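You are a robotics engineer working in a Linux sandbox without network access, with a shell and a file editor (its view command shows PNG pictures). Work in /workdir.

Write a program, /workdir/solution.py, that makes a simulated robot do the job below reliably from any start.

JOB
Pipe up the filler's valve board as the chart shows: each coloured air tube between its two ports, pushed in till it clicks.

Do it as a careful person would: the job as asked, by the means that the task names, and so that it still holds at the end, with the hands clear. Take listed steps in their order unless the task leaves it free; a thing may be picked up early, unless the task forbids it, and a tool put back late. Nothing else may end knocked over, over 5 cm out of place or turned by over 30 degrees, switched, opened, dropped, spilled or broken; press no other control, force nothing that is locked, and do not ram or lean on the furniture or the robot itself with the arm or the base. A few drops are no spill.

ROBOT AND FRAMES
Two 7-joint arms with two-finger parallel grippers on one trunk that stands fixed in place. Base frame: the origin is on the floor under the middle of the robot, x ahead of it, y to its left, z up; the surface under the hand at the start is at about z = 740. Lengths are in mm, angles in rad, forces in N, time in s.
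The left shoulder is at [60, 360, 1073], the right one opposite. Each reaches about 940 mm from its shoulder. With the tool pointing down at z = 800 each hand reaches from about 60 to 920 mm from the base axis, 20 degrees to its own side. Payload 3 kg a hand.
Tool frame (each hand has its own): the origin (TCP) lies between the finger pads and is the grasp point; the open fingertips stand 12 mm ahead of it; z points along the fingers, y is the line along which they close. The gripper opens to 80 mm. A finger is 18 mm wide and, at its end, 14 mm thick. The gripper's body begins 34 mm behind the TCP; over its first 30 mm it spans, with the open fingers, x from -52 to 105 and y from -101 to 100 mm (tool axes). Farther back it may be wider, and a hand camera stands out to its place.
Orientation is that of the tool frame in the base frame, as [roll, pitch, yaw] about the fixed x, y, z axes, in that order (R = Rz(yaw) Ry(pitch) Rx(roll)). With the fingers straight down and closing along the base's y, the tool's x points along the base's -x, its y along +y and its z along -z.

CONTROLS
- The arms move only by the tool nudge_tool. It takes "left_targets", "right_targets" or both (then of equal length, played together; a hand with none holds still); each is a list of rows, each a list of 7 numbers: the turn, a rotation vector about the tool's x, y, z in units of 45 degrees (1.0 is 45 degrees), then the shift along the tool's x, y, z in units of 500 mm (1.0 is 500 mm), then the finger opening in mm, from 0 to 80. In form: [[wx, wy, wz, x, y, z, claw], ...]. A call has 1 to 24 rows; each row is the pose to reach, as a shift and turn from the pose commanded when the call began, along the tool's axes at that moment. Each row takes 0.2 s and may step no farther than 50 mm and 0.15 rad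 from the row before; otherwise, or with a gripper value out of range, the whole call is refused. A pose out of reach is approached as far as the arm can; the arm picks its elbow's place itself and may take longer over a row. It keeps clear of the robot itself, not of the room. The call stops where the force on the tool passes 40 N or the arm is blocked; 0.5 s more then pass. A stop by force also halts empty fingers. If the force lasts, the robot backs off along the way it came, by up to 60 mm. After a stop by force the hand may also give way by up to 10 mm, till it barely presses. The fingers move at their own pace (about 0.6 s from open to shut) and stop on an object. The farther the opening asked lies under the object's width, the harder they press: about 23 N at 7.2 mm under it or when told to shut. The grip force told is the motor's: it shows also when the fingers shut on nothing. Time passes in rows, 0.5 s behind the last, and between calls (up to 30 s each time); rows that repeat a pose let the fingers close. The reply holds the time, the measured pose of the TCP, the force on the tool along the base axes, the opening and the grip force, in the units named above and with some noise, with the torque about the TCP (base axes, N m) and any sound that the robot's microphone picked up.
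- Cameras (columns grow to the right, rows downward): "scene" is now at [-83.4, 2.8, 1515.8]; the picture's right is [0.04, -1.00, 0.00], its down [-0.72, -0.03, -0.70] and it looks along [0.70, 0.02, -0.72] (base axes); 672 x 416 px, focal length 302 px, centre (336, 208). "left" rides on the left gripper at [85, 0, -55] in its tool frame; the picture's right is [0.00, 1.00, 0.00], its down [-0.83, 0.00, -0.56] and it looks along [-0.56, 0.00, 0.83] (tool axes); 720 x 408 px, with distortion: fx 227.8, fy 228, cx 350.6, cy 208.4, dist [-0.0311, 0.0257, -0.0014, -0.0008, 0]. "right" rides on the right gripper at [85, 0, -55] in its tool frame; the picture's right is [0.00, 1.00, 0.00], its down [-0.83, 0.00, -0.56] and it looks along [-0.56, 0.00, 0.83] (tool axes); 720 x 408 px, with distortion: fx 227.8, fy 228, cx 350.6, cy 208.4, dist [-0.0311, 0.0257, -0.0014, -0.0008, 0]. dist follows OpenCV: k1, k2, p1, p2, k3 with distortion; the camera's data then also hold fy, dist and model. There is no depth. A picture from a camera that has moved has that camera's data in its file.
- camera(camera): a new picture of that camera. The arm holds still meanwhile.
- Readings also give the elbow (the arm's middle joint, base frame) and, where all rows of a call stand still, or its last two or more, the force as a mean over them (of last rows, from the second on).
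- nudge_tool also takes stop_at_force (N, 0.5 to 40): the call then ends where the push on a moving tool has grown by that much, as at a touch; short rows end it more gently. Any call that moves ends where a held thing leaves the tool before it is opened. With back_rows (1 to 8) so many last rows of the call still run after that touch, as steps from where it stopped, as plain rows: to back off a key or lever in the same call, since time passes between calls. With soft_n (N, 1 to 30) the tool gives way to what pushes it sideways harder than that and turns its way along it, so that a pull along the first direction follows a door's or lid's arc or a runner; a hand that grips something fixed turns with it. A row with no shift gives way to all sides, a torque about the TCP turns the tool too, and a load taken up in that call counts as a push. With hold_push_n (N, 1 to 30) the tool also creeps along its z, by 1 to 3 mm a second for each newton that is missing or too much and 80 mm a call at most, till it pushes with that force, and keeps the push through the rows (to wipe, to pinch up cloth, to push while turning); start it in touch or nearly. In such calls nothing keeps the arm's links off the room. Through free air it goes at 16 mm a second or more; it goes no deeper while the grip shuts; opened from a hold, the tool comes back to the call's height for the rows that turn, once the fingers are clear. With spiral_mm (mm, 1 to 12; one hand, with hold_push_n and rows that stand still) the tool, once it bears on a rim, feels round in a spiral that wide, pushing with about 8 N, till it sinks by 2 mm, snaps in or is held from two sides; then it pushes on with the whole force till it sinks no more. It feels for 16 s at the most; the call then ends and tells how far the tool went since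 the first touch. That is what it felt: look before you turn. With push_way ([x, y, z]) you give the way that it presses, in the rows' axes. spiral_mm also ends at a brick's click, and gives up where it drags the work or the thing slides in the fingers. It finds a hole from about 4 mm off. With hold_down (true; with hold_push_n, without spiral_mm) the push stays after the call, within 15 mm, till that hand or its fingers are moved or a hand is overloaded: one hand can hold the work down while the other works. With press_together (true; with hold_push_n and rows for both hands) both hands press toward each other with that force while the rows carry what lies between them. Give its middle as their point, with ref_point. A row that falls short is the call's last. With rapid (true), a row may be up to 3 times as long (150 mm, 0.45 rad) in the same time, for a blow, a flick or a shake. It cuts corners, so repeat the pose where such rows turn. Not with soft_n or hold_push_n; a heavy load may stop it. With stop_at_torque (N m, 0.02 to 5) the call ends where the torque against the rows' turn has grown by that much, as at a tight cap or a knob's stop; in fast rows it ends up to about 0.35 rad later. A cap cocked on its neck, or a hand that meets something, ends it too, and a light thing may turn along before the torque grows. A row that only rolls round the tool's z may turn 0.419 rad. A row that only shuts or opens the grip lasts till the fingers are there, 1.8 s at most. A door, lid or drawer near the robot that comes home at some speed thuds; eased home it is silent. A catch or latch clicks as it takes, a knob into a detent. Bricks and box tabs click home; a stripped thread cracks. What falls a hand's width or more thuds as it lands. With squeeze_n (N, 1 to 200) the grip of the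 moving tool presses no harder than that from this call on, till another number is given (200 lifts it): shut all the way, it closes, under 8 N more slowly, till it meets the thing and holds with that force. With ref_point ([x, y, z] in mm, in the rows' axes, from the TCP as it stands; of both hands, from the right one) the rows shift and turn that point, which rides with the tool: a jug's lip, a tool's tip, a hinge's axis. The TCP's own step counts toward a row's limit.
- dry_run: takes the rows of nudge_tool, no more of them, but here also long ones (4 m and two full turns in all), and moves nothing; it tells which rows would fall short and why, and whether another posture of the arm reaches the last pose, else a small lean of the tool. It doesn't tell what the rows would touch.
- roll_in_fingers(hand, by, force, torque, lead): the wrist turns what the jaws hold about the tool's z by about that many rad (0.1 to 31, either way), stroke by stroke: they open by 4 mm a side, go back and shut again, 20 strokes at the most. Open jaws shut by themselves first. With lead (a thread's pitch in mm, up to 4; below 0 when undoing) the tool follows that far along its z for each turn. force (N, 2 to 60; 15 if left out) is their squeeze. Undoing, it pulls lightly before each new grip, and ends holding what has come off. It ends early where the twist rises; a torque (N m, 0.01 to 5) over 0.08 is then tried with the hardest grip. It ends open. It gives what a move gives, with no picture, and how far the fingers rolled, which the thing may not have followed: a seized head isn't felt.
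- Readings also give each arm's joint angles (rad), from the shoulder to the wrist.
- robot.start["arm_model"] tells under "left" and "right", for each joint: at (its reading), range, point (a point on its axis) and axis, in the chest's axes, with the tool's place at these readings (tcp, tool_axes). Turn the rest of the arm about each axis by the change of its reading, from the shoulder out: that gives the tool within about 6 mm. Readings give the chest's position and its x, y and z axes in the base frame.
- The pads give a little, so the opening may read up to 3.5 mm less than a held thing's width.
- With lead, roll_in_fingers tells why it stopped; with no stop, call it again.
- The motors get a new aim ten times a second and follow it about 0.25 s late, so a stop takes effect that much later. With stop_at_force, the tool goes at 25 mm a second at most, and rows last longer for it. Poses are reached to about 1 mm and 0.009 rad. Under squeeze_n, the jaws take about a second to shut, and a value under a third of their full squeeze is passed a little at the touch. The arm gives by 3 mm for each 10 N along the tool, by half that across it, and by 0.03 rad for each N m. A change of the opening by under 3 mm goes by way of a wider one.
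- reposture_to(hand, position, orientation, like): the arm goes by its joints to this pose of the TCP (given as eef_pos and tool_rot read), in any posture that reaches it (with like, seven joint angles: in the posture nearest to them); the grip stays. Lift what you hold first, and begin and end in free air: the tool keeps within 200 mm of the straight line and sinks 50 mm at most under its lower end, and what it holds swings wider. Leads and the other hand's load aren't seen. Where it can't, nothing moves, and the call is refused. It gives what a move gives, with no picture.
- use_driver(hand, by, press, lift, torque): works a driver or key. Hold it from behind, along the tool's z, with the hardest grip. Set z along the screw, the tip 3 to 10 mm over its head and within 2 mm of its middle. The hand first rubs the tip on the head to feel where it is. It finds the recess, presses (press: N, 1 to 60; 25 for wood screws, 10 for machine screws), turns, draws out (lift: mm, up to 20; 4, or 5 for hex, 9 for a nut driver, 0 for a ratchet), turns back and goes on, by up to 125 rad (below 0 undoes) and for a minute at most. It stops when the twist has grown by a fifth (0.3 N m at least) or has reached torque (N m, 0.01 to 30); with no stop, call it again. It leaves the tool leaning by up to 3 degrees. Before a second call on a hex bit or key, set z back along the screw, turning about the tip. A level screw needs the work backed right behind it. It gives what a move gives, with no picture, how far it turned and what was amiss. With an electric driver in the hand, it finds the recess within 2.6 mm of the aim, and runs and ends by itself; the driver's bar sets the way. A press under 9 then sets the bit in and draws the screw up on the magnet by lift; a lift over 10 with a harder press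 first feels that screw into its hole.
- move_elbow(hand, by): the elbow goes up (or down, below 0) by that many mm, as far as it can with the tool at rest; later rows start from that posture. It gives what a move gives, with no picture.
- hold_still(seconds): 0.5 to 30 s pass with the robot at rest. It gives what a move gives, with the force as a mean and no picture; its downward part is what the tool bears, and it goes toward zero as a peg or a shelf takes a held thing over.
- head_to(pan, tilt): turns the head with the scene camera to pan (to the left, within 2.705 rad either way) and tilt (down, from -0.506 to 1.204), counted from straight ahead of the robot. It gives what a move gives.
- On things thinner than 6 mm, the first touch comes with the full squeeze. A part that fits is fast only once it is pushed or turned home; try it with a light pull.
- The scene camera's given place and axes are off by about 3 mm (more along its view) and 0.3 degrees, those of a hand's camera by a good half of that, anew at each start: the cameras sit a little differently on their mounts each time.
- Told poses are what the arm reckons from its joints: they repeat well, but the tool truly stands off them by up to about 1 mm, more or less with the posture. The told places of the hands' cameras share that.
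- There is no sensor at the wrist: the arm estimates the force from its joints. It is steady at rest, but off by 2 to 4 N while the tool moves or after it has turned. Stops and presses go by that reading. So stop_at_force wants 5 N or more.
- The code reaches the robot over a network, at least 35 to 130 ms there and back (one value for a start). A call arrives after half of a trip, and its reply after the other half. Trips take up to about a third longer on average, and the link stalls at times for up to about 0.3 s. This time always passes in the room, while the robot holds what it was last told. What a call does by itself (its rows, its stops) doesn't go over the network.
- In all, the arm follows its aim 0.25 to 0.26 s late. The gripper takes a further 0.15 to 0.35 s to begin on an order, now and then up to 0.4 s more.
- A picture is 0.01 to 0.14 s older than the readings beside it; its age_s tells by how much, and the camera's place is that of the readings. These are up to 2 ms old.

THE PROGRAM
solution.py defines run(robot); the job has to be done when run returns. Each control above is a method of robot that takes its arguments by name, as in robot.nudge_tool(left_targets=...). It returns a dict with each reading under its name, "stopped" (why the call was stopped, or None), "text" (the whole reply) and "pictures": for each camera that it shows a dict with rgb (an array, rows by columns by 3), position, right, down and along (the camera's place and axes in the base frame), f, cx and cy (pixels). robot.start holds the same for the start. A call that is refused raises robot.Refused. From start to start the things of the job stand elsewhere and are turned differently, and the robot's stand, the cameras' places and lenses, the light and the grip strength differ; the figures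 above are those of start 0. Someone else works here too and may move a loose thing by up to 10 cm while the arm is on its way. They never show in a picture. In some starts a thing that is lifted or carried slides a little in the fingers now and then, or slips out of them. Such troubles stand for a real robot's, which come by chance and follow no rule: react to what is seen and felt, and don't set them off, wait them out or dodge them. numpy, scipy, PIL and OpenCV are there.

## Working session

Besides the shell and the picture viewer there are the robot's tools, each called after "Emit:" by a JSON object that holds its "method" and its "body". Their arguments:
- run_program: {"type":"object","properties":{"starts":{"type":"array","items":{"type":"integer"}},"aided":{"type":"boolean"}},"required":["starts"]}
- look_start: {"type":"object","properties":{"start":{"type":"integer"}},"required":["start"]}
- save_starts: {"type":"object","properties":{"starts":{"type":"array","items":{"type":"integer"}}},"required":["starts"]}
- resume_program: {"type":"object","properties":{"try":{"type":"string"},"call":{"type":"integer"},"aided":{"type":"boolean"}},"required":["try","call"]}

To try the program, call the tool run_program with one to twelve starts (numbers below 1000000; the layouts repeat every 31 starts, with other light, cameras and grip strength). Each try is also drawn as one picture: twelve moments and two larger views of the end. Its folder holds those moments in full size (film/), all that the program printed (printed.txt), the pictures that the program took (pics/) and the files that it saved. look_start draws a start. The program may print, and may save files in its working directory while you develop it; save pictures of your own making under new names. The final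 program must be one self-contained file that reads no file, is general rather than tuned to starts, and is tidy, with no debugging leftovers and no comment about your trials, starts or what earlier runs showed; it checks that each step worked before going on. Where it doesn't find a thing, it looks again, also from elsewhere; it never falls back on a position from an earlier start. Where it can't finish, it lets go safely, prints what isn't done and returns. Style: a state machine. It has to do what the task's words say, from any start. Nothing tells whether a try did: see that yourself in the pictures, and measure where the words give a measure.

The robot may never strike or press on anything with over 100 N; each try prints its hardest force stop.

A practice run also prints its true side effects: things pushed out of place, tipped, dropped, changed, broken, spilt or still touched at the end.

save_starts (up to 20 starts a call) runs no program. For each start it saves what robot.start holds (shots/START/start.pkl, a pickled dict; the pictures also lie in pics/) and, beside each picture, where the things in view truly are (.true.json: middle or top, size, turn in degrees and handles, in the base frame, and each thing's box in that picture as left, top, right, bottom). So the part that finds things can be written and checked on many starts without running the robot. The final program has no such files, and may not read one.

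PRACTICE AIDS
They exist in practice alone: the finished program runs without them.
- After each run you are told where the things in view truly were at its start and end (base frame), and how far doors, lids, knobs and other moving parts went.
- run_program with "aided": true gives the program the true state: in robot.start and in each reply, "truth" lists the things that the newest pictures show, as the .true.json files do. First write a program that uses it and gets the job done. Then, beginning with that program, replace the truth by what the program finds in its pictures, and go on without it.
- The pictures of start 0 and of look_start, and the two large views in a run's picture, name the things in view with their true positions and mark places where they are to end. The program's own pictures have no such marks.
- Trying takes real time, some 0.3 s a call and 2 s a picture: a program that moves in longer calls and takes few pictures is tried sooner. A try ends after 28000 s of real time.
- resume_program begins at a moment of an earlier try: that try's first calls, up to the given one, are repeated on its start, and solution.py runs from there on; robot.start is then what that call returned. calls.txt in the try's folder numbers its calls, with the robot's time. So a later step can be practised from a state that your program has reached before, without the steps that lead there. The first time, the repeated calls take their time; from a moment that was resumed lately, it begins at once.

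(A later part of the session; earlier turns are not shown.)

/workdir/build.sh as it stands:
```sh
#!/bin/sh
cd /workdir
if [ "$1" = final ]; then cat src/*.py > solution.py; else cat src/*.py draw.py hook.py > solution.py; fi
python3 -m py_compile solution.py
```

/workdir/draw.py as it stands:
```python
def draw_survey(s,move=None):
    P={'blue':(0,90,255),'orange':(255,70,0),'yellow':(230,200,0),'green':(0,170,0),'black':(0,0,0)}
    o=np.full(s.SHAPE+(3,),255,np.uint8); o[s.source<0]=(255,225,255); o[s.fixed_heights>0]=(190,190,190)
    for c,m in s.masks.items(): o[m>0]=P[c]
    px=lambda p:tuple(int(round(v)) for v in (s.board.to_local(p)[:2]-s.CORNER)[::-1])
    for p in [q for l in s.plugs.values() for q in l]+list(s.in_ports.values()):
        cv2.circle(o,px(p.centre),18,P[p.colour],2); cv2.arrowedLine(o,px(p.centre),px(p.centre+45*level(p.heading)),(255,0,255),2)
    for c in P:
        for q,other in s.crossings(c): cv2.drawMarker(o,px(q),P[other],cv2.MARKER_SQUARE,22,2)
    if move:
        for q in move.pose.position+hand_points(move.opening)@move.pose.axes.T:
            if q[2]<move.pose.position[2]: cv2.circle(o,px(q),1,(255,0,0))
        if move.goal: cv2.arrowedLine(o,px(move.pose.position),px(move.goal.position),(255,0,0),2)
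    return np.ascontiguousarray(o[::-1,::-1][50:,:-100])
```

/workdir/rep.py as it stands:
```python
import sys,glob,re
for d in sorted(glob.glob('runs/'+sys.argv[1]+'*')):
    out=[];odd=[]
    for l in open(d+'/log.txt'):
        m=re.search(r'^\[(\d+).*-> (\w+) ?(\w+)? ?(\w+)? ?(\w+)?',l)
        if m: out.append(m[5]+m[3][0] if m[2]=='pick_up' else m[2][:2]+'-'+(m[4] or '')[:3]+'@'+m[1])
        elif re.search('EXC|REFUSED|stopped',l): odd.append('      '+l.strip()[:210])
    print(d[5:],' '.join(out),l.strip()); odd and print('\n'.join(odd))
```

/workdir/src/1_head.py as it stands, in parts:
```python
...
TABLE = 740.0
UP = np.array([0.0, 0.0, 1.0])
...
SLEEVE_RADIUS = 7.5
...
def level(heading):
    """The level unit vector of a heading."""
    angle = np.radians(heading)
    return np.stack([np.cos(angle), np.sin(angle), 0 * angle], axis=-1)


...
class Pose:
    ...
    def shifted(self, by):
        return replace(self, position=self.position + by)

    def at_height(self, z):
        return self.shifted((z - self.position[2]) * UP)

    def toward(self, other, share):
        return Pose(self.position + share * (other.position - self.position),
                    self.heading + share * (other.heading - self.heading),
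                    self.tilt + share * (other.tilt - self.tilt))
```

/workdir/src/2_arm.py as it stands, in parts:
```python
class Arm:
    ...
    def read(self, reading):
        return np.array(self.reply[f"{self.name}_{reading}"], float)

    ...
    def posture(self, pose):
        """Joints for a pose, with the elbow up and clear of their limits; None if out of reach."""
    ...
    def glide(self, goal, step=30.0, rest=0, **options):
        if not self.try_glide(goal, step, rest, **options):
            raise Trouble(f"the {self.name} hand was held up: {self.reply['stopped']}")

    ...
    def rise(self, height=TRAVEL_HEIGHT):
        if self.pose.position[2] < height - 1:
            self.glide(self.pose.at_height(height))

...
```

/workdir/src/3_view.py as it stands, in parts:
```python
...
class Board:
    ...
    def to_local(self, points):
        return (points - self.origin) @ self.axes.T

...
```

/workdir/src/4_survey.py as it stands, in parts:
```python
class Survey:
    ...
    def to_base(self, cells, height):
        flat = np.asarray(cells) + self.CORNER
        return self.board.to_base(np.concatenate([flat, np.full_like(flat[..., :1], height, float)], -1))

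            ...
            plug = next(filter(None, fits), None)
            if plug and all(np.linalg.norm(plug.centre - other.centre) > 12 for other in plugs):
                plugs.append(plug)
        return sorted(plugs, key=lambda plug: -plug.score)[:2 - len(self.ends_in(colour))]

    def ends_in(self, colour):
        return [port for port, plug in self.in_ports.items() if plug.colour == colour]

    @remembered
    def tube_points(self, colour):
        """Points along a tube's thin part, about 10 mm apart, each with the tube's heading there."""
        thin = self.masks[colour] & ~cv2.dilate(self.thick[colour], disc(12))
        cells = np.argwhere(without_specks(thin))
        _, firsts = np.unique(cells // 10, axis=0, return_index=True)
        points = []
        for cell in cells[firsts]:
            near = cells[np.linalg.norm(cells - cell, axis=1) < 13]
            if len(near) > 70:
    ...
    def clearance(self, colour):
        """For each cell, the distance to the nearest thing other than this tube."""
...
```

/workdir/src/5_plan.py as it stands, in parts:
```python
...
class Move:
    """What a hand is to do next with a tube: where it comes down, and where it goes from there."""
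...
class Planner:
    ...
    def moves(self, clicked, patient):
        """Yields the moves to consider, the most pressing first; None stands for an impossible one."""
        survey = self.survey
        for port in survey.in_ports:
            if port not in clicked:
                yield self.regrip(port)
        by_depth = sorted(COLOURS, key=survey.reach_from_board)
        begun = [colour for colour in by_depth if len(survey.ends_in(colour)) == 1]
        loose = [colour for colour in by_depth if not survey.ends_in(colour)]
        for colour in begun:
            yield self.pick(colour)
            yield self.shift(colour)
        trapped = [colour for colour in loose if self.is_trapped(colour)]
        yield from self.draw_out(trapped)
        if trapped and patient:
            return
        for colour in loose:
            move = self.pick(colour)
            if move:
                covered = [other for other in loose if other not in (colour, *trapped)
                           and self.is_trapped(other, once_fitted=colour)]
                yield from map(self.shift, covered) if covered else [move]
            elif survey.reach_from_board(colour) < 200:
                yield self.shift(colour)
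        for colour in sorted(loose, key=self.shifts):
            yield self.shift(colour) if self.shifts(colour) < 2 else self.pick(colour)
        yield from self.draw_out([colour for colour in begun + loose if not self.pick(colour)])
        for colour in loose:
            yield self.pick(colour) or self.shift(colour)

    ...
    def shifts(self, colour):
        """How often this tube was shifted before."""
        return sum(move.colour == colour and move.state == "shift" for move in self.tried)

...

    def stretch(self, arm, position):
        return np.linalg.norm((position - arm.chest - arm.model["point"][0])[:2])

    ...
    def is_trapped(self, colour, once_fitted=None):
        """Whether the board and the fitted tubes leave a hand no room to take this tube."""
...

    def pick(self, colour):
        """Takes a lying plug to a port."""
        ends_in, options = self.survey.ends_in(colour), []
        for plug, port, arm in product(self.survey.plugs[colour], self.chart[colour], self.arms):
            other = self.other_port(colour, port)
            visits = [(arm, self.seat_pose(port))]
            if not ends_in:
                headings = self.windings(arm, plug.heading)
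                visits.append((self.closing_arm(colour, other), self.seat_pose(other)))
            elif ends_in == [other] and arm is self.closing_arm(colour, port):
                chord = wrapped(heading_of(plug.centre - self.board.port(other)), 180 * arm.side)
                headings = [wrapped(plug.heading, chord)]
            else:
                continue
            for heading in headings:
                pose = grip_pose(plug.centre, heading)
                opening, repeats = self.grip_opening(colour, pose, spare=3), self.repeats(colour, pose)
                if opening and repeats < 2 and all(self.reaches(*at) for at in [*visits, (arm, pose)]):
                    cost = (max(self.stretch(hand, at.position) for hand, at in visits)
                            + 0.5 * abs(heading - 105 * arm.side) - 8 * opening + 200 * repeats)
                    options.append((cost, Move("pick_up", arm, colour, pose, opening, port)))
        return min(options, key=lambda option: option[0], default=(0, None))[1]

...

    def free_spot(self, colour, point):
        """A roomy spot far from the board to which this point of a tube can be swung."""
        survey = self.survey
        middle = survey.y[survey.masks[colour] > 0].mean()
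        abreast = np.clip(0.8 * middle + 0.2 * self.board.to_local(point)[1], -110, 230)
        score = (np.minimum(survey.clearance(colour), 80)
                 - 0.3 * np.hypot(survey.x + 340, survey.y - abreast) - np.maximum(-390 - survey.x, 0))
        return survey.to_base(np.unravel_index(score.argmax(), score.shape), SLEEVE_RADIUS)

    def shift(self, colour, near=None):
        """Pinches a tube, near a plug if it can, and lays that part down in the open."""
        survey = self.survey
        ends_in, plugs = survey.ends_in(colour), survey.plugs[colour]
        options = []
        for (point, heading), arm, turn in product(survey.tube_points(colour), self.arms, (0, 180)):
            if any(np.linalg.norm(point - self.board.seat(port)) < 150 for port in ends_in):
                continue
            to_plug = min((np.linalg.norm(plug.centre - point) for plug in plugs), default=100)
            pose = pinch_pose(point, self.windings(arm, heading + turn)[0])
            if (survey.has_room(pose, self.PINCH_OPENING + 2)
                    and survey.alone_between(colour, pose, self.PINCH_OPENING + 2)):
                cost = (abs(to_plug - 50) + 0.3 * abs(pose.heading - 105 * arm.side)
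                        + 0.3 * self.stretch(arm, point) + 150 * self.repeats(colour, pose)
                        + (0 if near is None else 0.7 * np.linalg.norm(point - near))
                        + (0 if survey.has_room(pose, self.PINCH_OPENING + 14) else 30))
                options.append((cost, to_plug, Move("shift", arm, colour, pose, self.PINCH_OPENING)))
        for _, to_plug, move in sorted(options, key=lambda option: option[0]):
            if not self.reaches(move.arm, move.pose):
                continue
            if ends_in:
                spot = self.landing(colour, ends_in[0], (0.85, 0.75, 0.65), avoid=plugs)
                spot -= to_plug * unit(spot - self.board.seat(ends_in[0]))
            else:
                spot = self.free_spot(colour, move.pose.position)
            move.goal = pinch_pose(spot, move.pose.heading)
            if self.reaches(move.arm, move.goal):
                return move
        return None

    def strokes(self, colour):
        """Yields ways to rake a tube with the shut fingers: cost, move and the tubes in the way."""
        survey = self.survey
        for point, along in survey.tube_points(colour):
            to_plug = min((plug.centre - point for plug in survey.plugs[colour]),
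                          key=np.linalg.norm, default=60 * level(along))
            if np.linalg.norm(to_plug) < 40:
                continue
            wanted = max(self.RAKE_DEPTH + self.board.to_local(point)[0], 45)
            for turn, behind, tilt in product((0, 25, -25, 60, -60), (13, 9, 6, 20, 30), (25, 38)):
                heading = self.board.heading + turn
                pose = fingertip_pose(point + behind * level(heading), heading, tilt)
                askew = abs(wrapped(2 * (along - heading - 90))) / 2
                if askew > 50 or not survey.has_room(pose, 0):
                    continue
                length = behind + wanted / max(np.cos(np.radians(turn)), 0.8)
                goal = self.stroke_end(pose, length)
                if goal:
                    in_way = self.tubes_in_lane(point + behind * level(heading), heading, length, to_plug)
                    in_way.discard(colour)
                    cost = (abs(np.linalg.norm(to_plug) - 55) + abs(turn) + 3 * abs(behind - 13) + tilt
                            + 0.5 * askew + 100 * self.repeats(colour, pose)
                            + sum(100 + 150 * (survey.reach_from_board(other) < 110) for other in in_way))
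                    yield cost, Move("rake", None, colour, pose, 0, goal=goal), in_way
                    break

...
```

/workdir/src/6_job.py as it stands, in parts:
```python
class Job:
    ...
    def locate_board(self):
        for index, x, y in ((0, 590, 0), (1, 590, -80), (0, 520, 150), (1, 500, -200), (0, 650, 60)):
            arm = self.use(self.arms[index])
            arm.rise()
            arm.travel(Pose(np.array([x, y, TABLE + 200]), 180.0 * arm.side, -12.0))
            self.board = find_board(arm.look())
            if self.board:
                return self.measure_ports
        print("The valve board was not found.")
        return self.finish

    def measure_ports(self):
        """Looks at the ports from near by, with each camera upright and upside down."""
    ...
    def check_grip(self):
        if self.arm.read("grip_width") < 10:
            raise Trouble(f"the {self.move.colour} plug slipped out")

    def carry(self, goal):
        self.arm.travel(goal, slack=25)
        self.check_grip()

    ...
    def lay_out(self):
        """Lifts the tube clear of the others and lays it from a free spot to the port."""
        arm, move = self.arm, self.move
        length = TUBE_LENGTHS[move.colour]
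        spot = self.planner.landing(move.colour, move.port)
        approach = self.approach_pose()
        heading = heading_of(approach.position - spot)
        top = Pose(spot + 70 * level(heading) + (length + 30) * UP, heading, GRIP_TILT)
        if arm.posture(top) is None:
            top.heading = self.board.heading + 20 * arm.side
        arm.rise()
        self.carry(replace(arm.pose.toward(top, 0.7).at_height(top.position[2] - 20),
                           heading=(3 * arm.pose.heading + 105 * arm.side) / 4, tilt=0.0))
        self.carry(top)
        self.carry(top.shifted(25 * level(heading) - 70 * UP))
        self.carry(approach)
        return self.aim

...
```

View /workdir/v/a.png

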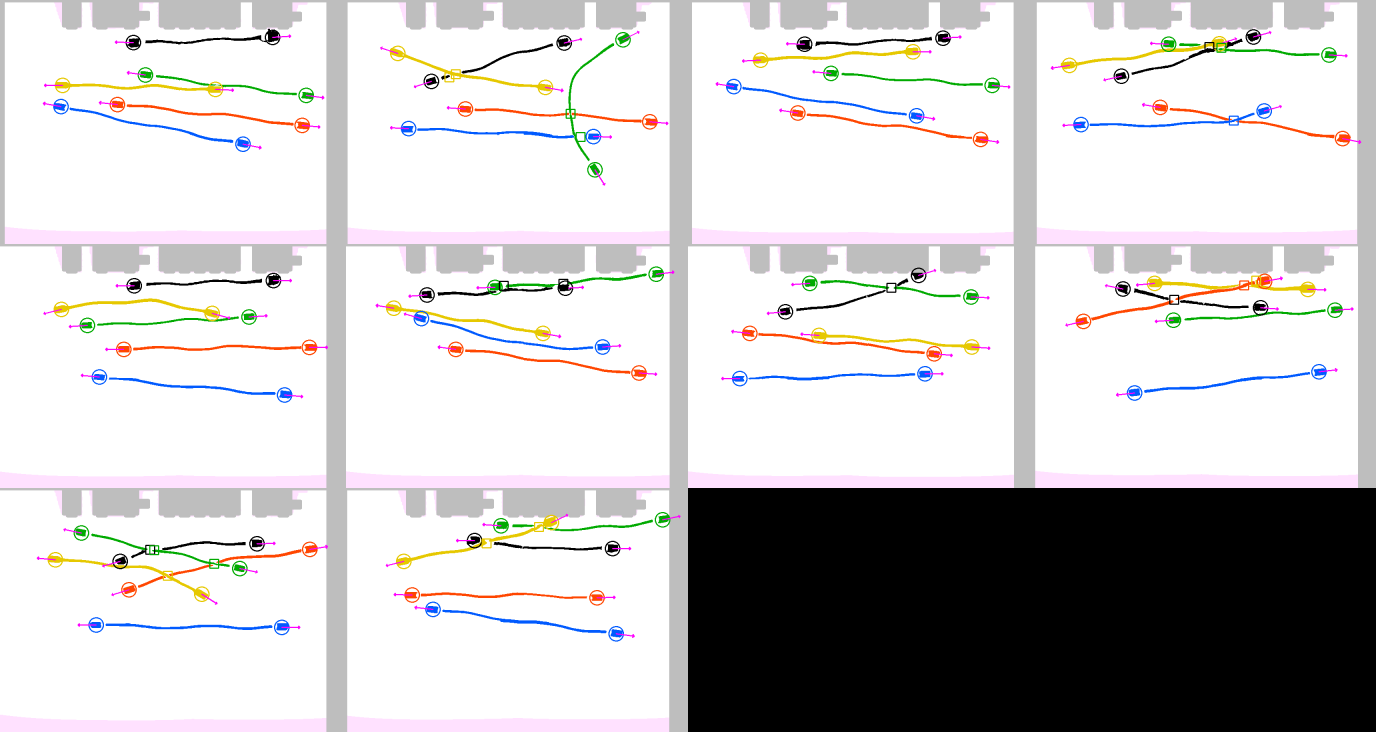

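```bash
cd /workdir && python3 - <<'E'
p='src/5_plan.py'; s=open(p).read()
s=s.replace('''        for colour in loose:
            move = self.pick(colour)
            if move:
                covered = [other for other in loose if other not in (colour, *trapped)
                           and self.is_trapped(other, once_fitted=colour)]
                yield from map(self.shift, covered) if covered else [move]
''','''        for colour in sorted(loose, key=lambda colour: bool(self.riders(self.pick(colour)))):
            move = self.pick(colour)
            if move:
                in_way = [other for other in self.riders(move) if self.shifts(other) < 2]
                in_way += [other for other in loose if other not in (colour, *trapped)
                           and self.is_trapped(other, once_fitted=colour)]
                yield from map(self.shift, in_way) if in_way else [move]
''')
s=s.replace('''    def stretch(self, arm, position):''','''    def riders(self, move):
        """The loose tubes that lie over a tube so near to a move's hold that they would be lifted."""
        crossings = self.survey.crossings(move.colour) if move else []
        return sorted({other for point, other in crossings if not self.survey.ends_in(other)
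                       and np.linalg.norm(point - move.pose.position) < 160})

    def stretch(self, arm, position):''')
s=s.replace('''    def pick(self, colour):''','''    @remembered
    def pick(self, colour):''')
s=s.replace('''                    cost = (max(self.stretch(hand, at.position) for hand, at in visits)
                            + 0.5 * abs(heading - 105 * arm.side) - 8 * opening + 200 * repeats)
                    options.append((cost, Move("pick_up", arm, colour, pose, opening, port)))
''','''                    move = Move("pick_up", arm, colour, pose, opening, port)
                    cost = (max(self.stretch(hand, at.position) for hand, at in visits)
                            + 0.5 * abs(heading - 105 * arm.side) - 8 * opening + 200 * repeats
                            + 400 * len(self.riders(move)))
                    options.append((cost, move))
''')
old=s[s.index("    def free_spot"):s.index("    def shift(self")]
new='''    def free_spot(self, colour, point):
        """A roomy spot far from the board to which a point of a tube can be drawn or swung."""
        survey = self.survey
        tube = np.argwhere(survey.masks[colour]) + survey.CORNER
        point = self.board.to_local(point)[:2]
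        far_end = tube[np.linalg.norm(tube - point, axis=1).argmax()]
        pushed = np.linalg.norm(far_end - point) - np.hypot(survey.x - far_end[0], survey.y - far_end[1])
        abreast = np.clip(0.8 * tube[:, 1].mean() + 0.2 * point[1], -110, 230)
        score = (np.minimum(survey.clearance(colour), 80) - np.maximum(pushed - 20, 0)
                 - 0.3 * np.hypot(survey.x + 340, survey.y - abreast) - np.maximum(-390 - survey.x, 0))
        return survey.to_base(np.unravel_index(score.argmax(), score.shape), SLEEVE_RADIUS)

'''
s=s.replace(old,new)
s=s.replace("wanted = max(self.RAKE_DEPTH + self.board.to_local(point)[0], 45)","wanted = max(0.9 * (self.RAKE_DEPTH + self.board.to_local(point)[0]), 45)")
open(p,'w').write(s)

p='src/6_job.py'; s=open(p).read()
old=s[s.index("        arm.rise()\n        self.carry(replace(arm.pose.toward(top, 0.7)"):s.index("        self.carry(approach)\n")]
new='''        arm.rise()
        trailing = [replace(top, position=arm.pose.toward(top, share).position).at_height(TABLE + 0.75 * length)
                    for share in (0.5, 0.75, 1)]
        self.carry(next((pose for pose in trailing if arm.posture(pose) is not None
                         and arm.posture(pose.at_height(top.position[2])) is not None), top))
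        for pose in (arm.pose.at_height(top.position[2]), top, top.shifted(25 * level(heading) - 70 * UP)):
            arm.glide(pose, step=12)
            self.check_grip()
'''
s=s.replace(old,new)
open(p,'w').write(s)
E
cat sim.py | head -80; timeout 550 python3 sim.py
```

```text
from lib import *
import time
def make(i):
    S=start_survey(i); b=S.board; T={}
    for c in COLOURS:
        P=[t for t in true_plugs(i) if t['name'].startswith(c)]
        P=[Plug(c,np.array(t['centre']),t['yaw']+90) for t in P] if len(P)==2 else S.plugs[c]
        if len(P)<2: P=[P[0],Plug(c,P[0].centre-TUBE_LENGTHS[c]*level(P[0].heading),P[0].heading)]
        a,z=[b.to_local(p.centre)[:2] for p in P]; L=np.linalg.norm(z-a)
        da,dz=[level(p.heading)[:2]*np.sign(level(p.heading)[:2]@(z-a))*L*.6 for p in P]
        t=np.linspace(0,1,200)[:,None]; C=(2*t**3-3*t*t+1)*a+(t**3-2*t*t+t)*da+(3*t*t-2*t**3)*z+(t**3-t*t)*dz
        T[c]=resample(C,TUBE_LENGTHS[c]//10+1)
    return Board(b.origin+[2,1,0],0),T
def resample(C,n):
    s=np.r_[0,np.cumsum(np.linalg.norm(np.diff(C,axis=0),axis=1))]; u=np.linspace(0,s[-1],n)
    return np.c_[np.interp(u,s,C[:,0]),np.interp(u,s,C[:,1])]
def survey(b,T,inp):
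    S=Survey.__new__(Survey); S.board=b
    S.in_ports={p:Plug(c,b.seat(p),0) for p,c in inp.items()}
    S.solids=[*BLOCKS,*[np.array([[-40,PORTS[p]-9,30],[0,PORTS[p]+9,48]]) for p in inp]]
    S.source=np.zeros(S.SHAPE,int); S.right_edge,S.left_edge=-318,445; S.masks={}; S.plugs={}
    px=lambda p:np.int32(np.round(p-S.CORNER))[...,::-1]
    for c,C in T.items():
        m=np.zeros(S.SHAPE,np.uint8); cv2.polylines(m,[px(C[2:-2]).copy()],False,1,5); S.plugs[c]=[]
        for e,f in [(C[-1],C[-3]),(C[0],C[2])][:2-len(S.ends_in(c))]:
            d=unit(e-f); n=d[::-1]*[1,-1]; cv2.fillConvexPoly(m,px(np.array([e+13*d+7.5*n,e+13*d-7.5*n,e-13*d-7.5*n,e-13*d+7.5*n])).copy(),1)
            if e[1]>-305: S.plugs[c].append(Plug(c,b.to_base([*e,7.5]),heading_of(d)))
        S.masks[c]=m
    S.thick={c:cv2.morphologyEx(m,cv2.MORPH_OPEN,disc(5)) for c,m in S.masks.items()}
    return S
def drag(C,k,to):
    C=C.copy(); n=len(C); lo,hi=(0,k) if k<9 else (k,n-1) if k>n-10 else (k,k); d=(to-C[k])/30
    for _ in range(30):
        C[lo:hi+1]+=d
        for j in range(hi+1,n): C[j]+=d*np.exp(-(j-hi)/8); C[j]=C[j-1]+10*unit(C[j]-C[j-1])
        for j in range(lo-1,-1,-1): C[j]+=d*np.exp(-(lo-j)/8); C[j]=C[j+1]+10*unit(C[j]-C[j+1])
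    return C
def play(i,ims=None):
    b,T=make(i); inp={}; tried=[]; arms=Job(fake(i)).arms; out=[]; tmax=0
    while len(inp)<10 and len(tried)<25:
        S=survey(b,T,inp); t=time.time(); P=Planner(arms,CHART,S,tried); m=next(filter(None,P.moves(set(inp),False)),None); tmax=max(tmax,time.time()-t)
        if ims is not None and not(m and m.state=='pick_up' and S.ends_in(m.colour)): ims.append(cv2.resize(draw_survey(S,m)[20:520,80:],None,fx=.38,fy=.38,interpolation=cv2.INTER_AREA))
        if not m: out.append('STUCK'); break
        tried.append(m); c=m.colour; C=T[c]; loc=lambda p:b.to_local(p)[:2]
        out.append(m.port+m.arm.name[0] if m.port else m.state[:2]+'-'+c[:3])
        if m.state=='pick_up':
            y=PORTS[m.port]
            if S.ends_in(c):
                y0=PORTS[S.ends_in(c)[0]]; a=np.linspace(0,np.pi,50); w=abs(y-y0)/2; d=(TUBE_LENGTHS[c]-np.pi*w)/2+w*1.05
                T[c]=resample(np.c_[-14-d*np.abs(np.sin(a))**.8,(y+y0)/2+w*np.cos(a)],len(C))
            else: T[c]=resample(np.array([[-14,y],[-60,y],loc(P.landing(c,m.port))]),len(C))
            inp[m.port]=c
        else:
            a,z=[loc(p.position+(p.axes@[-12,0,12] if m.state=='rake' else 0)) for p in(m.pose,m.goal)]
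            T[c]=drag(C,np.linalg.norm(C-a,axis=1).argmin(),z)
    print(i,' '.join(out),'cpu %.1f'%tmax,flush=True)
if __name__=='__main__':
    ims=[] if len(sys.argv)>1 else None
    for i in map(int,sys.argv[1:] or range(31)): play(i,ims)
    if ims: save('a',tile(ims,4))
0 sh-yel ra-bla ra-gre sh-gre 5l sh-bla Cr 3l Al 1l Rl 4r Dr 2l Bl cpu 0.5
1 sh-ora sh-gre ra-bla 5l Cr 2r Bl 1r Rl 4r Dr 3r Al cpu 0.5
2 sh-yel sh-bla 4r Dr Al 3r 1r Rl Bl 2r 5r Cr cpu 0.4
3 sh-blu sh-yel ra-bla sh-bla ra-gre sh-gre Al 3r Bl 2r 5r Cr 1r Rl sh-gre 4r Dr cpu 0.5
4 ra-gre sh-ora sh-yel ra-bla 4r Dr 5r Cr 1r Rl Bl 2r 3r Al cpu 0.5
5 sh-gre ra-yel sh-ora ra-bla sh-yel 5l Cr 1l Rl 2r Bl 4r Dr Al 3r cpu 0.5
6 ra-bla sh-bla 4r Dr sh-yel Al 3r 1l Rl 5r Cr 2r Bl cpu 0.5
7 sh-bla Al 3r 4r Dr 2r Bl 1l Rl 5r Cr cpu 0.4
8 sh-ora sh-gre ra-bla 5l Cr 1l Rl 4r Dr sh-yel 2l Bl 3r Al cpu 0.4
9 ra-bla sh-bla ra-gre sh-gre Bl 2r 3r Al 1l Rl 5r Cr 4r Dr cpu 0.5
10 sh-gre ra-bla sh-bla ra-yel Bl 2r 3r Al 1l Rl 4r Dr 5r Cr cpu 0.5
11 sh-gre ra-bla 5r Cr Bl 2r Al 3r 1l Rl 4r Dr cpu 0.4
12 sh-yel ra-bla 5l Cr 4l Dr 3l Al 1r Rl 2l Bl cpu 0.4
13 5r Cr 2r Bl Al 3r 1r Rl 4r Dr cpu 0.4
14 sh-yel sh-gre ra-bla 5l Cr 3l Al 1l Rl 4r Dr 2l Bl cpu 0.5
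15 sh-blu ra-yel sh-gre sh-yel ra-bla 5r Cr Bl 2r 4r Dr Rl 1r sh-ora 3r Al cpu 0.4
16 ra-gre sh-gre sh-yel ra-bla 5r Cr Al 3r 1r Rl 4r Dr 2r Bl cpu 0.4
17 sh-yel ra-bla 5l Cr 4r Dr 3l Al 1l Rl 2l Bl cpu 0.4
18 ra-bla sh-yel sh-bla ra-gre 4l Dr Al 3r 1r Rl Bl 2r 5r Cr cpu 0.4
19 sh-ora ra-gre sh-gre Bl 2r 5r Cr 1l Rl 4r Dr 3r Al cpu 0.4
20 sh-gre ra-bla 5r Cr Bl 2r Al 3r 1l Rl 4r Dr cpu 0.4
21 ra-gre sh-bla ra-yel sh-gre sh-yel 1r Rl Bl 2r 4r Dr 5r Cr sh-ora 3r Al cpu 0.4
22 sh-ora sh-gre ra-bla 5r Cr Bl 2r Rl 1r 4r Dr 3r Al cpu 0.4
23 sh-bla 4r Dr sh-yel 1l Rl Al 3r 5r Cr sh-yel 2r Bl cpu 0.4
24 sh-gre ra-yel ra-bla 5r Cr Bl 2r Al 3r 1l Rl 4r Dr cpu 0.4
25 ra-bla sh-ora ra-gre 5l Cr sh-gre Bl 2r 1l Rl 4r Dr 3r Al cpu 0.4
26 sh-ora ra-gre sh-gre ra-bla 5r Cr 1l Rl 4r Dr sh-yel 2r Bl 3r Al cpu 0.4
27 4l Dr sh-bla 2l Bl 1l Rl 3r Al 5r Cr cpu 0.4
28 sh-yel sh-gre ra-bla sh-bla Al 3r 1l Rl 2r Bl 4r Dr sh-bla 5r Cr cpu 0.5
29 sh-bla ra-gre sh-gre 2r Bl 1l Rl 4r Dr 5r Cr 3r Al cpu 0.4
30 sh-yel ra-bla 5r Cr Rl 1r Bl 2r sh-ora 3r Al STUCK cpu 0.5
```

```bash
cd /workdir && ./build.sh
```

```text
(no output)
```

Emit:
{"method": "run_program", "body": {"starts": [31,61,56,34,52,60], "aided": true}}

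```text
start 31: the program ran to its end; ended at 1210 s after 722 calls; force stops 0; side effects: none; picture: runs/010_start31/film.png
truly, at the start (base frame, mm): blue air tube middle [469.0, -11.0, 743.0]; blue plug middle [482.0, 219.0, 747.0], turned 176.0 degrees; blue plug middle [457.0, -241.0, 747.0], turned -2.0 degrees; orange air tube middle [583.0, 18.0, 743.0]; orange plug middle [569.0, 248.0, 747.0], turned 4.0 degrees; orange plug middle [597.0, -212.0, 747.0], turned -175.0 degrees; yellow air tube middle [646.0, 96.0, 744.0]; yellow plug middle [678.0, 283.0, 747.0], turned 168.0 degrees; yellow plug middle [640.0, -94.0, 747.0], turned 6.0 degrees; green air tube middle [699.0, -44.0, 744.0]; green plug middle [685.0, 156.0, 747.0], turned 9.0 degrees; green plug middle [694.0, -244.0, 747.0], turned 177.0 degrees; black air tube middle [727.0, 121.0, 744.0]; black plug middle [735.0, 291.0, 748.0], turned 168.0 degrees; black plug middle [723.0, -50.0, 748.0], turned 153.0 degrees; cylinder middle [613.0, -340.0, 781.0], turned 90.0 degrees
truly, at the end (base frame, mm): blue air tube middle [425.0, -6.0, 743.0]; blue plug middle [431.0, 223.0, 748.0], turned 5.0 degrees; blue plug middle [456.0, -233.0, 748.0], turned 127.0 degrees; orange air tube middle [637.0, 127.0, 759.0]; orange plug middle [743.0, 5.0, 779.0], turned -172.0 degrees; orange plug middle [743.0, 250.0, 778.0], turned 85.0 degrees; yellow air tube middle [647.0, 115.0, 761.0]; yellow plug middle [743.0, 43.0, 778.0], turned 89.0 degrees; yellow plug middle [743.0, 180.0, 778.0], turned -88.0 degrees; green air tube middle [447.0, -92.0, 745.0]; green plug middle [271.0, 5.0, 748.0], turned -115.0 degrees; green plug middle [615.0, -202.0, 747.0], turned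 54.0 degrees; black air tube middle [657.0, -113.0, 767.0]; black plug middle [743.0, -147.0, 778.0], turned 92.0 degrees; black plug middle [744.0, -70.0, 778.0], turned -116.0 degrees; check valve middle [547.0, -460.0, 763.0], turned 90.0 degrees
shift: the fingers missed the black tube
Not done: blue into port R, blue into port 1, green into port 4, green into port D

start 61: the program ran to its end; ended at 1257 s after 751 calls; force stops 3, the hardest at 40 N; side effects: none; picture: runs/010_start61/film.png
truly, at the start (base frame, mm): blue air tube middle [525.0, 26.0, 745.0]; blue plug middle [532.0, 256.0, 747.0], turned 178.0 degrees; blue plug middle [565.0, -197.0, 747.0], turned 23.0 degrees; orange air tube middle [523.0, -130.0, 743.0]; orange plug middle [549.0, 99.0, 747.0], turned -4.0 degrees; orange plug middle [490.0, -358.0, 747.0], turned 174.0 degrees; yellow air tube middle [677.0, 51.0, 746.0]; yellow plug middle [623.0, 234.0, 747.0], turned -166.0 degrees; yellow plug middle [746.0, -126.0, 749.0], turned 10.0 degrees; green air tube middle [731.0, -166.0, 745.0]; green plug middle [752.0, 33.0, 748.0], turned 173.0 degrees; green plug middle [738.0, -366.0, 747.0], turned 7.0 degrees; black air tube middle [719.0, -40.0, 744.0]; black plug middle [698.0, 129.0, 747.0], turned -178.0 degrees; black plug middle [757.0, -206.0, 747.0], turned 15.0 degrees; cylinder middle [613.0, -440.0, 781.0], turned 90.0 degrees
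truly, at the end (base frame, mm): blue air tube middle [622.0, 101.0, 752.0]; blue plug middle [699.0, 165.0, 748.0], turned 80.0 degrees; blue plug middle [743.0, -17.0, 778.0], turned 87.0 degrees; orange air tube middle [637.0, 27.0, 758.0]; orange plug middle [744.0, 150.0, 778.0], turned -24.0 degrees; orange plug middle [743.0, -95.0, 778.0], turned -90.0 degrees; yellow air tube middle [436.0, -90.0, 745.0]; yellow plug middle [267.0, -2.0, 748.0], turned 24.0 degrees; yellow plug middle [615.0, -152.0, 748.0], turned -86.0 degrees; green air tube middle [644.0, -216.0, 764.0]; green plug middle [744.0, -303.0, 778.0], turned 90.0 degrees; green plug middle [744.0, -133.0, 778.0], turned 88.0 degrees; black air tube middle [655.0, -204.0, 761.0]; black plug middle [744.0, -171.0, 778.0], turned -170.0 degrees; black plug middle [744.0, -247.0, 779.0], turned -79.0 degrees; check valve middle [547.0, -440.0, 763.0], turned 90.0 degrees
shift: the left hand was held up: stopped in row 3 (left hand): the force on the tool changed by as much as was asked; the commanded pose now lies on the row's line, as far along as the tool got
shift: the left hand was held up: stopped in row 2 (left hand): the force on the tool changed by as much as was asked; the commanded pose now lies on the row's line, as far along as the tool got
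shift: the left hand was held up: stopped in row 3 (left hand): the force on the tool changed by as much as was asked; the commanded pose now lies on the row's line, as far along as the tool got
shift: the left hand was held up: stopped in row 2 (left hand): the force on the tool changed by as much as was asked; the commanded pose now lies on the row's line, as far along as the tool got
shift: the left hand was held up: stopped in row 2 (left hand): the force on the tool changed by as much as was asked; the commanded pose now lies on the row's line, as far along as the tool got
Not done: blue into port R, yellow into port B, yellow into port 2

start 56: the program ran to its end; ended at 1319 s after 763 calls; force stops 0; side effects: none; picture: runs/010_start56/film.png
truly, at the start (base frame, mm): blue air tube middle [483.0, -27.0, 743.0]; blue plug middle [485.0, 204.0, 747.0], turned 179.0 degrees; blue plug middle [483.0, -257.0, 747.0], turned 0.0 degrees; orange air tube middle [575.0, -69.0, 743.0]; orange plug middle [565.0, 161.0, 747.0], turned 3.0 degrees; orange plug middle [583.0, -300.0, 747.0], turned -178.0 degrees; yellow air tube middle [586.0, 72.0, 744.0]; yellow plug middle [572.0, 263.0, 747.0], turned 5.0 degrees; yellow plug middle [598.0, -118.0, 747.0], turned -177.0 degrees; green air tube middle [697.0, -109.0, 746.0]; green plug middle [766.0, 79.0, 747.0], turned -28.0 degrees; green plug middle [650.0, -304.0, 747.0], turned 171.0 degrees; black air tube middle [728.0, 72.0, 744.0]; black plug middle [735.0, 243.0, 747.0], turned 173.0 degrees; black plug middle [743.0, -97.0, 747.0], turned 10.0 degrees; cylinder middle [613.0, -390.0, 781.0], turned 90.0 degrees
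truly, at the end (base frame, mm): blue air tube middle [637.0, 154.0, 760.0]; blue plug middle [743.0, 275.0, 778.0], turned -100.0 degrees; blue plug middle [743.0, 31.0, 778.0], turned -68.0 degrees; orange air tube middle [637.0, 79.0, 766.0]; orange plug middle [744.0, 200.0, 778.0], turned 93.0 degrees; orange plug middle [743.0, -45.0, 778.0], turned 94.0 degrees; yellow air tube middle [649.0, 70.0, 759.0]; yellow plug middle [744.0, 131.0, 778.0], turned -101.0 degrees; yellow plug middle [743.0, -7.0, 778.0], turned -83.0 degrees; green air tube middle [644.0, -169.0, 759.0]; green plug middle [744.0, -253.0, 778.0], turned 91.0 degrees; green plug middle [743.0, -83.0, 778.0], turned 91.0 degrees; black air tube middle [616.0, -126.0, 758.0]; black plug middle [744.0, -121.0, 779.0], turned 105.0 degrees; black plug middle [628.0, -219.0, 748.0], turned -24.0 degrees; check valve middle [547.0, -450.0, 763.0], turned 90.0 degrees
pick_up: the right hand cannot reach that far
push_home: the black plug did not go into port 5
push_home: the black plug did not go into port 5
shift: the fingers missed the black tube
Not done: black into port 5, black into port C

start 34: the program ran to its end; ended at 966 s after 581 calls; force stops 0; side effects: none; picture: runs/010_start34/film.png
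truly, at the start (base frame, mm): blue air tube middle [592.0, 37.0, 743.0]; blue plug middle [642.0, 261.0, 747.0], turned -14.0 degrees; blue plug middle [573.0, -192.0, 747.0], turned -177.0 degrees; orange air tube middle [536.0, -53.0, 743.0]; orange plug middle [565.0, 176.0, 747.0], turned -6.0 degrees; orange plug middle [508.0, -282.0, 747.0], turned 176.0 degrees; yellow air tube middle [638.0, 144.0, 744.0]; yellow plug middle [668.0, 332.0, 747.0], turned -9.0 degrees; yellow plug middle [606.0, -44.0, 747.0], turned 170.0 degrees; green air tube middle [735.0, -122.0, 744.0]; green plug middle [721.0, 78.0, 747.0], turned -177.0 degrees; green plug middle [753.0, -322.0, 747.0], turned 6.0 degrees; black air tube middle [710.0, 76.0, 744.0]; black plug middle [702.0, 246.0, 747.0], turned -178.0 degrees; black plug middle [719.0, -95.0, 747.0], turned 4.0 degrees; cylinder middle [613.0, -390.0, 781.0], turned 90.0 degrees
truly, at the end (base frame, mm): blue air tube middle [637.0, 151.0, 760.0]; blue plug middle [743.0, 31.0, 779.0], turned 93.0 degrees; blue plug middle [743.0, 275.0, 778.0], turned 90.0 degrees; orange air tube middle [637.0, 78.0, 759.0]; orange plug middle [744.0, 200.0, 778.0], turned -95.0 degrees; orange plug middle [744.0, -45.0, 779.0], turned -85.0 degrees; yellow air tube middle [646.0, 62.0, 766.0]; yellow plug middle [743.0, 130.0, 779.0], turned -112.0 degrees; yellow plug middle [743.0, -7.0, 778.0], turned -43.0 degrees; green air tube middle [645.0, -166.0, 759.0]; green plug middle [744.0, -83.0, 778.0], turned 109.0 degrees; green plug middle [744.0, -253.0, 778.0], turned -111.0 degrees; black air tube middle [654.0, -157.0, 761.0]; black plug middle [743.0, -197.0, 779.0], turned 117.0 degrees; black plug middle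 [744.0, -121.0, 778.0], turned -96.0 degrees; check valve middle [547.0, -450.0, 763.0], turned 90.0 degrees
pick_up: the left hand cannot reach that far
pick_up: the left hand cannot reach that far
shift: the left hand cannot reach that far
All ten plugs clicked home.

start 52: the program ran to its end; ended at 694 s after 430 calls; force stops 0; side effects: none; picture: runs/010_start52/film.png
truly, at the start (base frame, mm): blue air tube middle [521.0, 101.0, 745.0]; blue plug middle [517.0, 332.0, 747.0], turned -179.0 degrees; blue plug middle [552.0, -126.0, 747.0], turned 15.0 degrees; orange air tube middle [523.0, -93.0, 743.0]; orange plug middle [560.0, 134.0, 747.0], turned -8.0 degrees; orange plug middle [482.0, -321.0, 747.0], turned 170.0 degrees; yellow air tube middle [692.0, 174.0, 744.0]; yellow plug middle [665.0, 363.0, 747.0], turned 36.0 degrees; yellow plug middle [720.0, -15.0, 748.0], turned -84.0 degrees; green air tube middle [704.0, -87.0, 744.0]; green plug middle [718.0, 114.0, 747.0], turned -3.0 degrees; green plug middle [691.0, -287.0, 747.0], turned 177.0 degrees; black air tube middle [683.0, 65.0, 746.0]; black plug middle [639.0, 230.0, 747.0], turned -168.0 degrees; black plug middle [735.0, -98.0, 748.0], turned 2.0 degrees; cylinder middle [613.0, -390.0, 781.0], turned 90.0 degrees
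truly, at the end (base frame, mm): blue air tube middle [637.0, 151.0, 759.0]; blue plug middle [743.0, 31.0, 778.0], turned 92.0 degrees; blue plug middle [743.0, 275.0, 778.0], turned 88.0 degrees; orange air tube middle [636.0, 78.0, 762.0]; orange plug middle [743.0, 200.0, 779.0], turned -122.0 degrees; orange plug middle [743.0, -45.0, 778.0], turned -86.0 degrees; yellow air tube middle [646.0, 63.0, 760.0]; yellow plug middle [743.0, 130.0, 777.0], turned -73.0 degrees; yellow plug middle [743.0, -7.0, 779.0], turned -84.0 degrees; green air tube middle [645.0, -166.0, 759.0]; green plug middle [743.0, -253.0, 778.0], turned 88.0 degrees; green plug middle [744.0, -83.0, 778.0], turned 87.0 degrees; black air tube middle [653.0, -158.0, 770.0]; black plug middle [743.0, -197.0, 779.0], turned -90.0 degrees; black plug middle [744.0, -121.0, 778.0], turned -91.0 degrees; check valve middle [547.0, -450.0, 763.0], turned 90.0 degrees
All ten plugs clicked home.

start 60: the program ran to its end; ended at 1127 s after 649 calls; force stops 0; side effects: none; picture: runs/010_start60/film.png
truly, at the start (base frame, mm): blue air tube middle [544.0, 57.0, 743.0]; blue plug middle [561.0, 287.0, 747.0], turned 176.0 degrees; blue plug middle [529.0, -173.0, 747.0], turned -3.0 degrees; orange air tube middle [625.0, 126.0, 743.0]; orange plug middle [663.0, 350.0, 747.0], turned 2.0 degrees; orange plug middle [550.0, -91.0, 747.0], turned 163.0 degrees; yellow air tube middle [584.0, 2.0, 746.0]; yellow plug middle [602.0, 190.0, 747.0], turned 171.0 degrees; yellow plug middle [598.0, -188.0, 747.0], turned 8.0 degrees; green air tube middle [735.0, 38.0, 744.0]; green plug middle [733.0, 239.0, 747.0], turned -180.0 degrees; green plug middle [738.0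, -162.0, 747.0], turned 1.0 degrees; black air tube middle [661.0, -84.0, 744.0]; black plug middle [696.0, 83.0, 747.0], turned 168.0 degrees; black plug middle [627.0, -251.0, 747.0], turned -11.0 degrees; cylinder middle [613.0, -390.0, 781.0], turned 90.0 degrees
truly, at the end (base frame, mm): blue air tube middle [637.0, 155.0, 760.0]; blue plug middle [743.0, 31.0, 778.0], turned 97.0 degrees; blue plug middle [743.0, 275.0, 778.0], turned -85.0 degrees; orange air tube middle [637.0, 77.0, 761.0]; orange plug middle [743.0, 200.0, 778.0], turned -104.0 degrees; orange plug middle [743.0, -45.0, 778.0], turned 64.0 degrees; yellow air tube middle [647.0, 58.0, 763.0]; yellow plug middle [743.0, 130.0, 778.0], turned -91.0 degrees; yellow plug middle [743.0, -7.0, 778.0], turned -88.0 degrees; green air tube middle [646.0, -168.0, 761.0]; green plug middle [743.0, -83.0, 778.0], turned 94.0 degrees; green plug middle [743.0, -253.0, 779.0], turned 95.0 degrees; black air tube middle [653.0, -156.0, 765.0]; black plug middle [744.0, -197.0, 779.0], turned -111.0 degrees; black plug middle [744.0, -120.0, 778.0], turned -85.0 degrees; check valve middle [547.0, -450.0, 763.0], turned 90.0 degrees
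Not done: blue into port R
```

```bash
cd /workdir; python3 rep.py 010
```

```text
010_start31 sh-yel@43 ra-gre@69 sh-gre@90 ra-bla@118 5r sh-bla@176 sh-bla@203 sh-bla@229 sh-bla@256 sh-bla@283 sh-bla@310 sh-bla@337 Cr 2l sh-yel@435 sh-yel@462 sh-yel@489 sh-yel@516 Bl 3l sh-bla@613 sh-bla@631 Cr Al fi-0@720 [722 1210]    finish done 6
      [380 634]    nudge_tool stopped: row 3 (right hand): it sank and bears again, or is held from two sides [] [(([ 738.7, -147.2,  788.2]), ([ 1.4,  2.3, -4.1]))]
      [381 642]    nudge_tool stopped: row 3 (right hand): it sank and bears again, or is held from two sides [] [(([ 739.2, -147.3,  789.1]), ([ 0.2,  0.9, -4.9]))]
      [620 1035] shift EXC Trouble('the fingers missed the black tube') [ 624. -217.  754.] h-49 t0 w 0.0
      [623 1043]    reposture_to stopped:  ['heard: thud'] []
010_start34 sh-blu@43 sh-yel@69 ra-bla@95 sh-bla@115 ra-gre@141 4r Dr Al 3r Bl Bl sh-yel@330 1l Rl sh-bla@419 5r Cr 2r Bl fi-0@579 [581 966]    finish done 10
      [302 510] pick_up EXC Trouble('the left hand cannot reach that far') [341. 284. 910.] h119 t20 w 80.0
      [318 534] pick_up EXC Trouble('the left hand cannot reach that far') [341. 284. 910.] h118 t20 w 80.0
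      [335 561] shift EXC Trouble('the left hand cannot reach that far') [376. 213. 910.] h115 t0 w 18.4
010_start52 ra-gre@43 Bl 2r sh-gre@130 5r Cr 1l Rl 4r Dr Al 3r fi-0@428 [430 694]    finish done 10
010_start56 ra-bla@43 sh-ora@63 ra-gre@89 5l Cr Bl 2r sh-gre@246 1r Rl 4r Dr 3r Al 3r sh-bla@492 5r 5r 5r Cr ra-bla@675 sh-bla@694 re-bla@712 re-bla@737 fi-0@761 [763 1319]    finish done 8
      [411 679] pick_up EXC Trouble('the right hand cannot reach that far') [ 313. -217.  910.] h-115 t20 w 80.0
      [501 827]    nudge_tool stopped:  ['heard: pop, pop'] [(([ 419.5, -129.2,  813.8]), ([ 0.4,  1.1, -0.6]))]
      [545 901]    nudge_tool stopped: row 3 (right hand): it sank and bears again, or is held from two sides [] [(([ 739. , -121. ,  787.8]), ([-1. ,  1.9, -2.9]))]
      [546 909]    nudge_tool stopped: row 3 (right hand): it sank and bears again, or is held from two sides [] [(([ 739.8, -120.9,  789.2]), ([-2. ,  1.7, -1.7]))]
      [548 912] push_home EXC Trouble('the black plug did not go into port 5') [ 715. -121.  789.] h1 t16 w 13.9
      [587 981]    nudge_tool stopped: row 3 (right hand): it sank and bears again, or is held from two sides [] [(([ 739.3, -120.6,  787.2]), ([-1.8, -1.1, -1.2]))]
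      [588 989]    nudge_tool stopped: row 3 (right hand): it sank and bears again, or is held from two sides [] [(([ 740.2, -120.8,  788.2]), ([-3. , -0.4, -0.3]))]
      [590 992] push_home EXC Trouble('the black plug did not go into port 5') [ 715. -121.  788.] h1 t15 w 13.7
      [701 1179] shift EXC Trouble('the fingers missed the black tube') [ 650. -201.  754.] h-194 t0 w 0.0
      [702 1181]    nudge_tool stopped:  ['heard: pop'] [(([ 650.6, -200.6,  909. ]), ([ 1.7, -0.2,  0.2]))]
      [721 1222]    nudge_tool stopped: row 3 (right hand): it sank and bears again, or is held from two sides [] [(([ 743.9, -120.7,  786.3]), ([ 0.3, -1.7, -1.8]))]
      [722 1231]    nudge_tool stopped: row 3 (right hand): it sank and bears again, or is held from two sides [] [(([ 744.2, -120.5,  787.3]), ([-2. , -2.2, -3.2]))]
      [746 1283]    nudge_tool stopped: row 3 (right hand): it sank and bears again, or is held from two sides [] [(([ 743. , -120.7,  786.6]), ([-1.9,  0.2, -2.1]))]
      [747 1291]    nudge_tool stopped: row 3 (right hand): it sank and bears again, or is held from two sides [] [(([ 743.3, -120.7,  787.4]), ([-1.8,  0.2, -2.1]))]
010_start60 sh-ora@43 ra-gre@69 5r Cr sh-gre@159 Bl 2r 1l Rl 4r sh-blu@365 re-blu@391 Dr re-blu@449 re-blu@475 sh-blu@500 1r 3r Al su-0@623 su-0@631 su-0@639 fi-0@647 [649 1127]    finish done 9
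      [376 630]    nudge_tool stopped:  ['heard: pop'] [(([558.4, 212.7, 814.1]), ([2.4, 0.7, 0. ]))]
      [400 682]    nudge_tool stopped: row 3 (left hand): it sank and bears again, or is held from two sides [] [(([742.3, 274.8, 785. ]), ([-1.9, -1.8,  0.6]))]
      [401 690]    nudge_tool stopped: row 3 (left hand): it sank and bears again, or is held from two sides [] [(([742.4, 275. , 786.1]), ([-1.5, -0.9,  0.2]))]
      [459 808]    nudge_tool stopped: row 3 (left hand): it sank and bears again, or is held from two sides [] [(([742.3, 273.9, 784.9]), ([-1.7,  0.9,  0.5]))]
      [484 863]    nudge_tool stopped: row 3 (left hand): it sank and bears again, or is held from two sides [] [(([743. , 274.7, 785.6]), ([ 0.4, -1.2,  2.2]))]
      [485 870]    nudge_tool stopped: row 3 (left hand): it sank and bears again, or is held from two sides [] [(([743.1, 274.9, 786.1]), ([-1.2, -1.7, -1.3]))]
010_start61 ra-gre@44 sh-yel@65 ra-bla@91 5r Cr sh-gre@183 Rl sh-blu@246 sh-blu@272 4r 1r Dr Al sh-blu@441 sh-blu@467 Rl sh-blu@526 Rl 3r sh-blu@618 Rl sh-blu@676 Rl sh-blu@734 [751 1257]    finish done 7
      [285 478]    nudge_tool stopped: row 11 (left hand): the force on the tool changed by as much as was asked [] [(([518.5,  82. , 767. ]), ([-0.3, -1.9,  1.2]))]
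      [305 508]    nudge_tool stopped: row 7 (right hand): the force on the tool passed its limit at 40 N (the readings are [] [(([ 395.8, -193.6,  754.3]), ([-0.1,  1.4, -0.2]))]
      [379 628]    nudge_tool stopped: row 7 (right hand): the force on the tool passed its limit at 40 N (the readings are [] [(([ 376.2, -262.4,  754.8]), ([0.3, 0.2, 0.2]))]
      [450 746]    nudge_tool stopped: row 3 (left hand): the force on the tool changed by as much as was asked [] [(([563.7, 109.2, 814.1]), ([ 4.2,  3.5, -2.9]))]
      [450 746] shift EXC Trouble("the left hand was held up: stopped in row 3 (left hand): the force on the tool changed by as much as was asked; the commanded pose now lies on the row's line, as far along as the to
      [457 758]    nudge_tool stopped:  ['heard: pop'] [(([556.3, 107.7, 909.5]), ([-0.4,  0.7, -0.7]))]
      [501 838]    nudge_tool stopped: row 7 (left hand): the force on the tool changed by as much as was asked [] [(([455.3, 115.2, 754.5]), ([-0.3,  0.2, -0.3]))]
      [535 897]    nudge_tool stopped: row 2 (left hand): the force on the tool changed by as much as was asked [] [(([588.3, 157. , 813.3]), ([ 5.1,  0.9, -2.6]))]
      [535 897] shift EXC Trouble("the left hand was held up: stopped in row 2 (left hand): the force on the tool changed by as much as was asked; the commanded pose now lies on the row's line, as far along as the to
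      [537 899]    nudge_tool stopped:  ['heard: pop'] [(([557.1, 156.5, 814. ]), ([ 1.3, -1.8, -2.2]))]
      [592 988]    nudge_tool stopped: row 7 (right hand): the force on the tool passed its limit at 40 N (the readings are [] [(([316.4,   3.7, 754.3]), ([-1.2, -1.3,  2.9]))]
      [627 1046]    nudge_tool stopped: row 3 (left hand): the force on the tool changed by as much as was asked [] [(([567. , 127.3, 814.1]), ([ 5.4,  4. , -1.2]))]
      [627 1046] shift EXC Trouble("the left hand was held up: stopped in row 3 (left hand): the force on the tool changed by as much as was asked; the commanded pose now lies on the row's line, as far along as the t
      [631 1052]    nudge_tool stopped:  ['heard: pop'] [(([556.6, 125.6, 757.1]), ([ 0.5,  0.1, -0.2]))]
      [685 1140]    nudge_tool stopped: row 2 (left hand): the force on the tool changed by as much as was asked [] [(([574.7, 149.4, 813.9]), ([ 4.2,  2.4, -0.3]))]
      [685 1140] shift EXC Trouble("the left hand was held up: stopped in row 2 (left hand): the force on the tool changed by as much as was asked; the commanded pose now lies on the row's line, as far along as the t
      [687 1142]    nudge_tool stopped:  ['heard: pop'] [(([556.4, 148.1, 813.3]), ([0.2, 0.8, 0.5]))]
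      [718 1201]    nudge_tool stopped: row 3 (left hand): it sank and bears again, or is held from two sides [] [(([741.2, 224.5, 785.9]), ([ 5.9, -1. , -3.4]))]
      [743 1245]    nudge_tool stopped: row 2 (left hand): the force on the tool changed by as much as was asked [] [(([594.8, 177.6, 813.3]), ([ 7.2,  1.5, -2.4]))]
      [743 1245] shift EXC Trouble("the left hand was held up: stopped in row 2 (left hand): the force on the tool changed by as much as was asked; the commanded pose now lies on the row's line, as far along as the t
      [745 1247]    nudge_tool stopped:  ['heard: pop'] [(([556.5, 176.2, 813.5]), ([ 0. , -0.6,  0.2]))]
```

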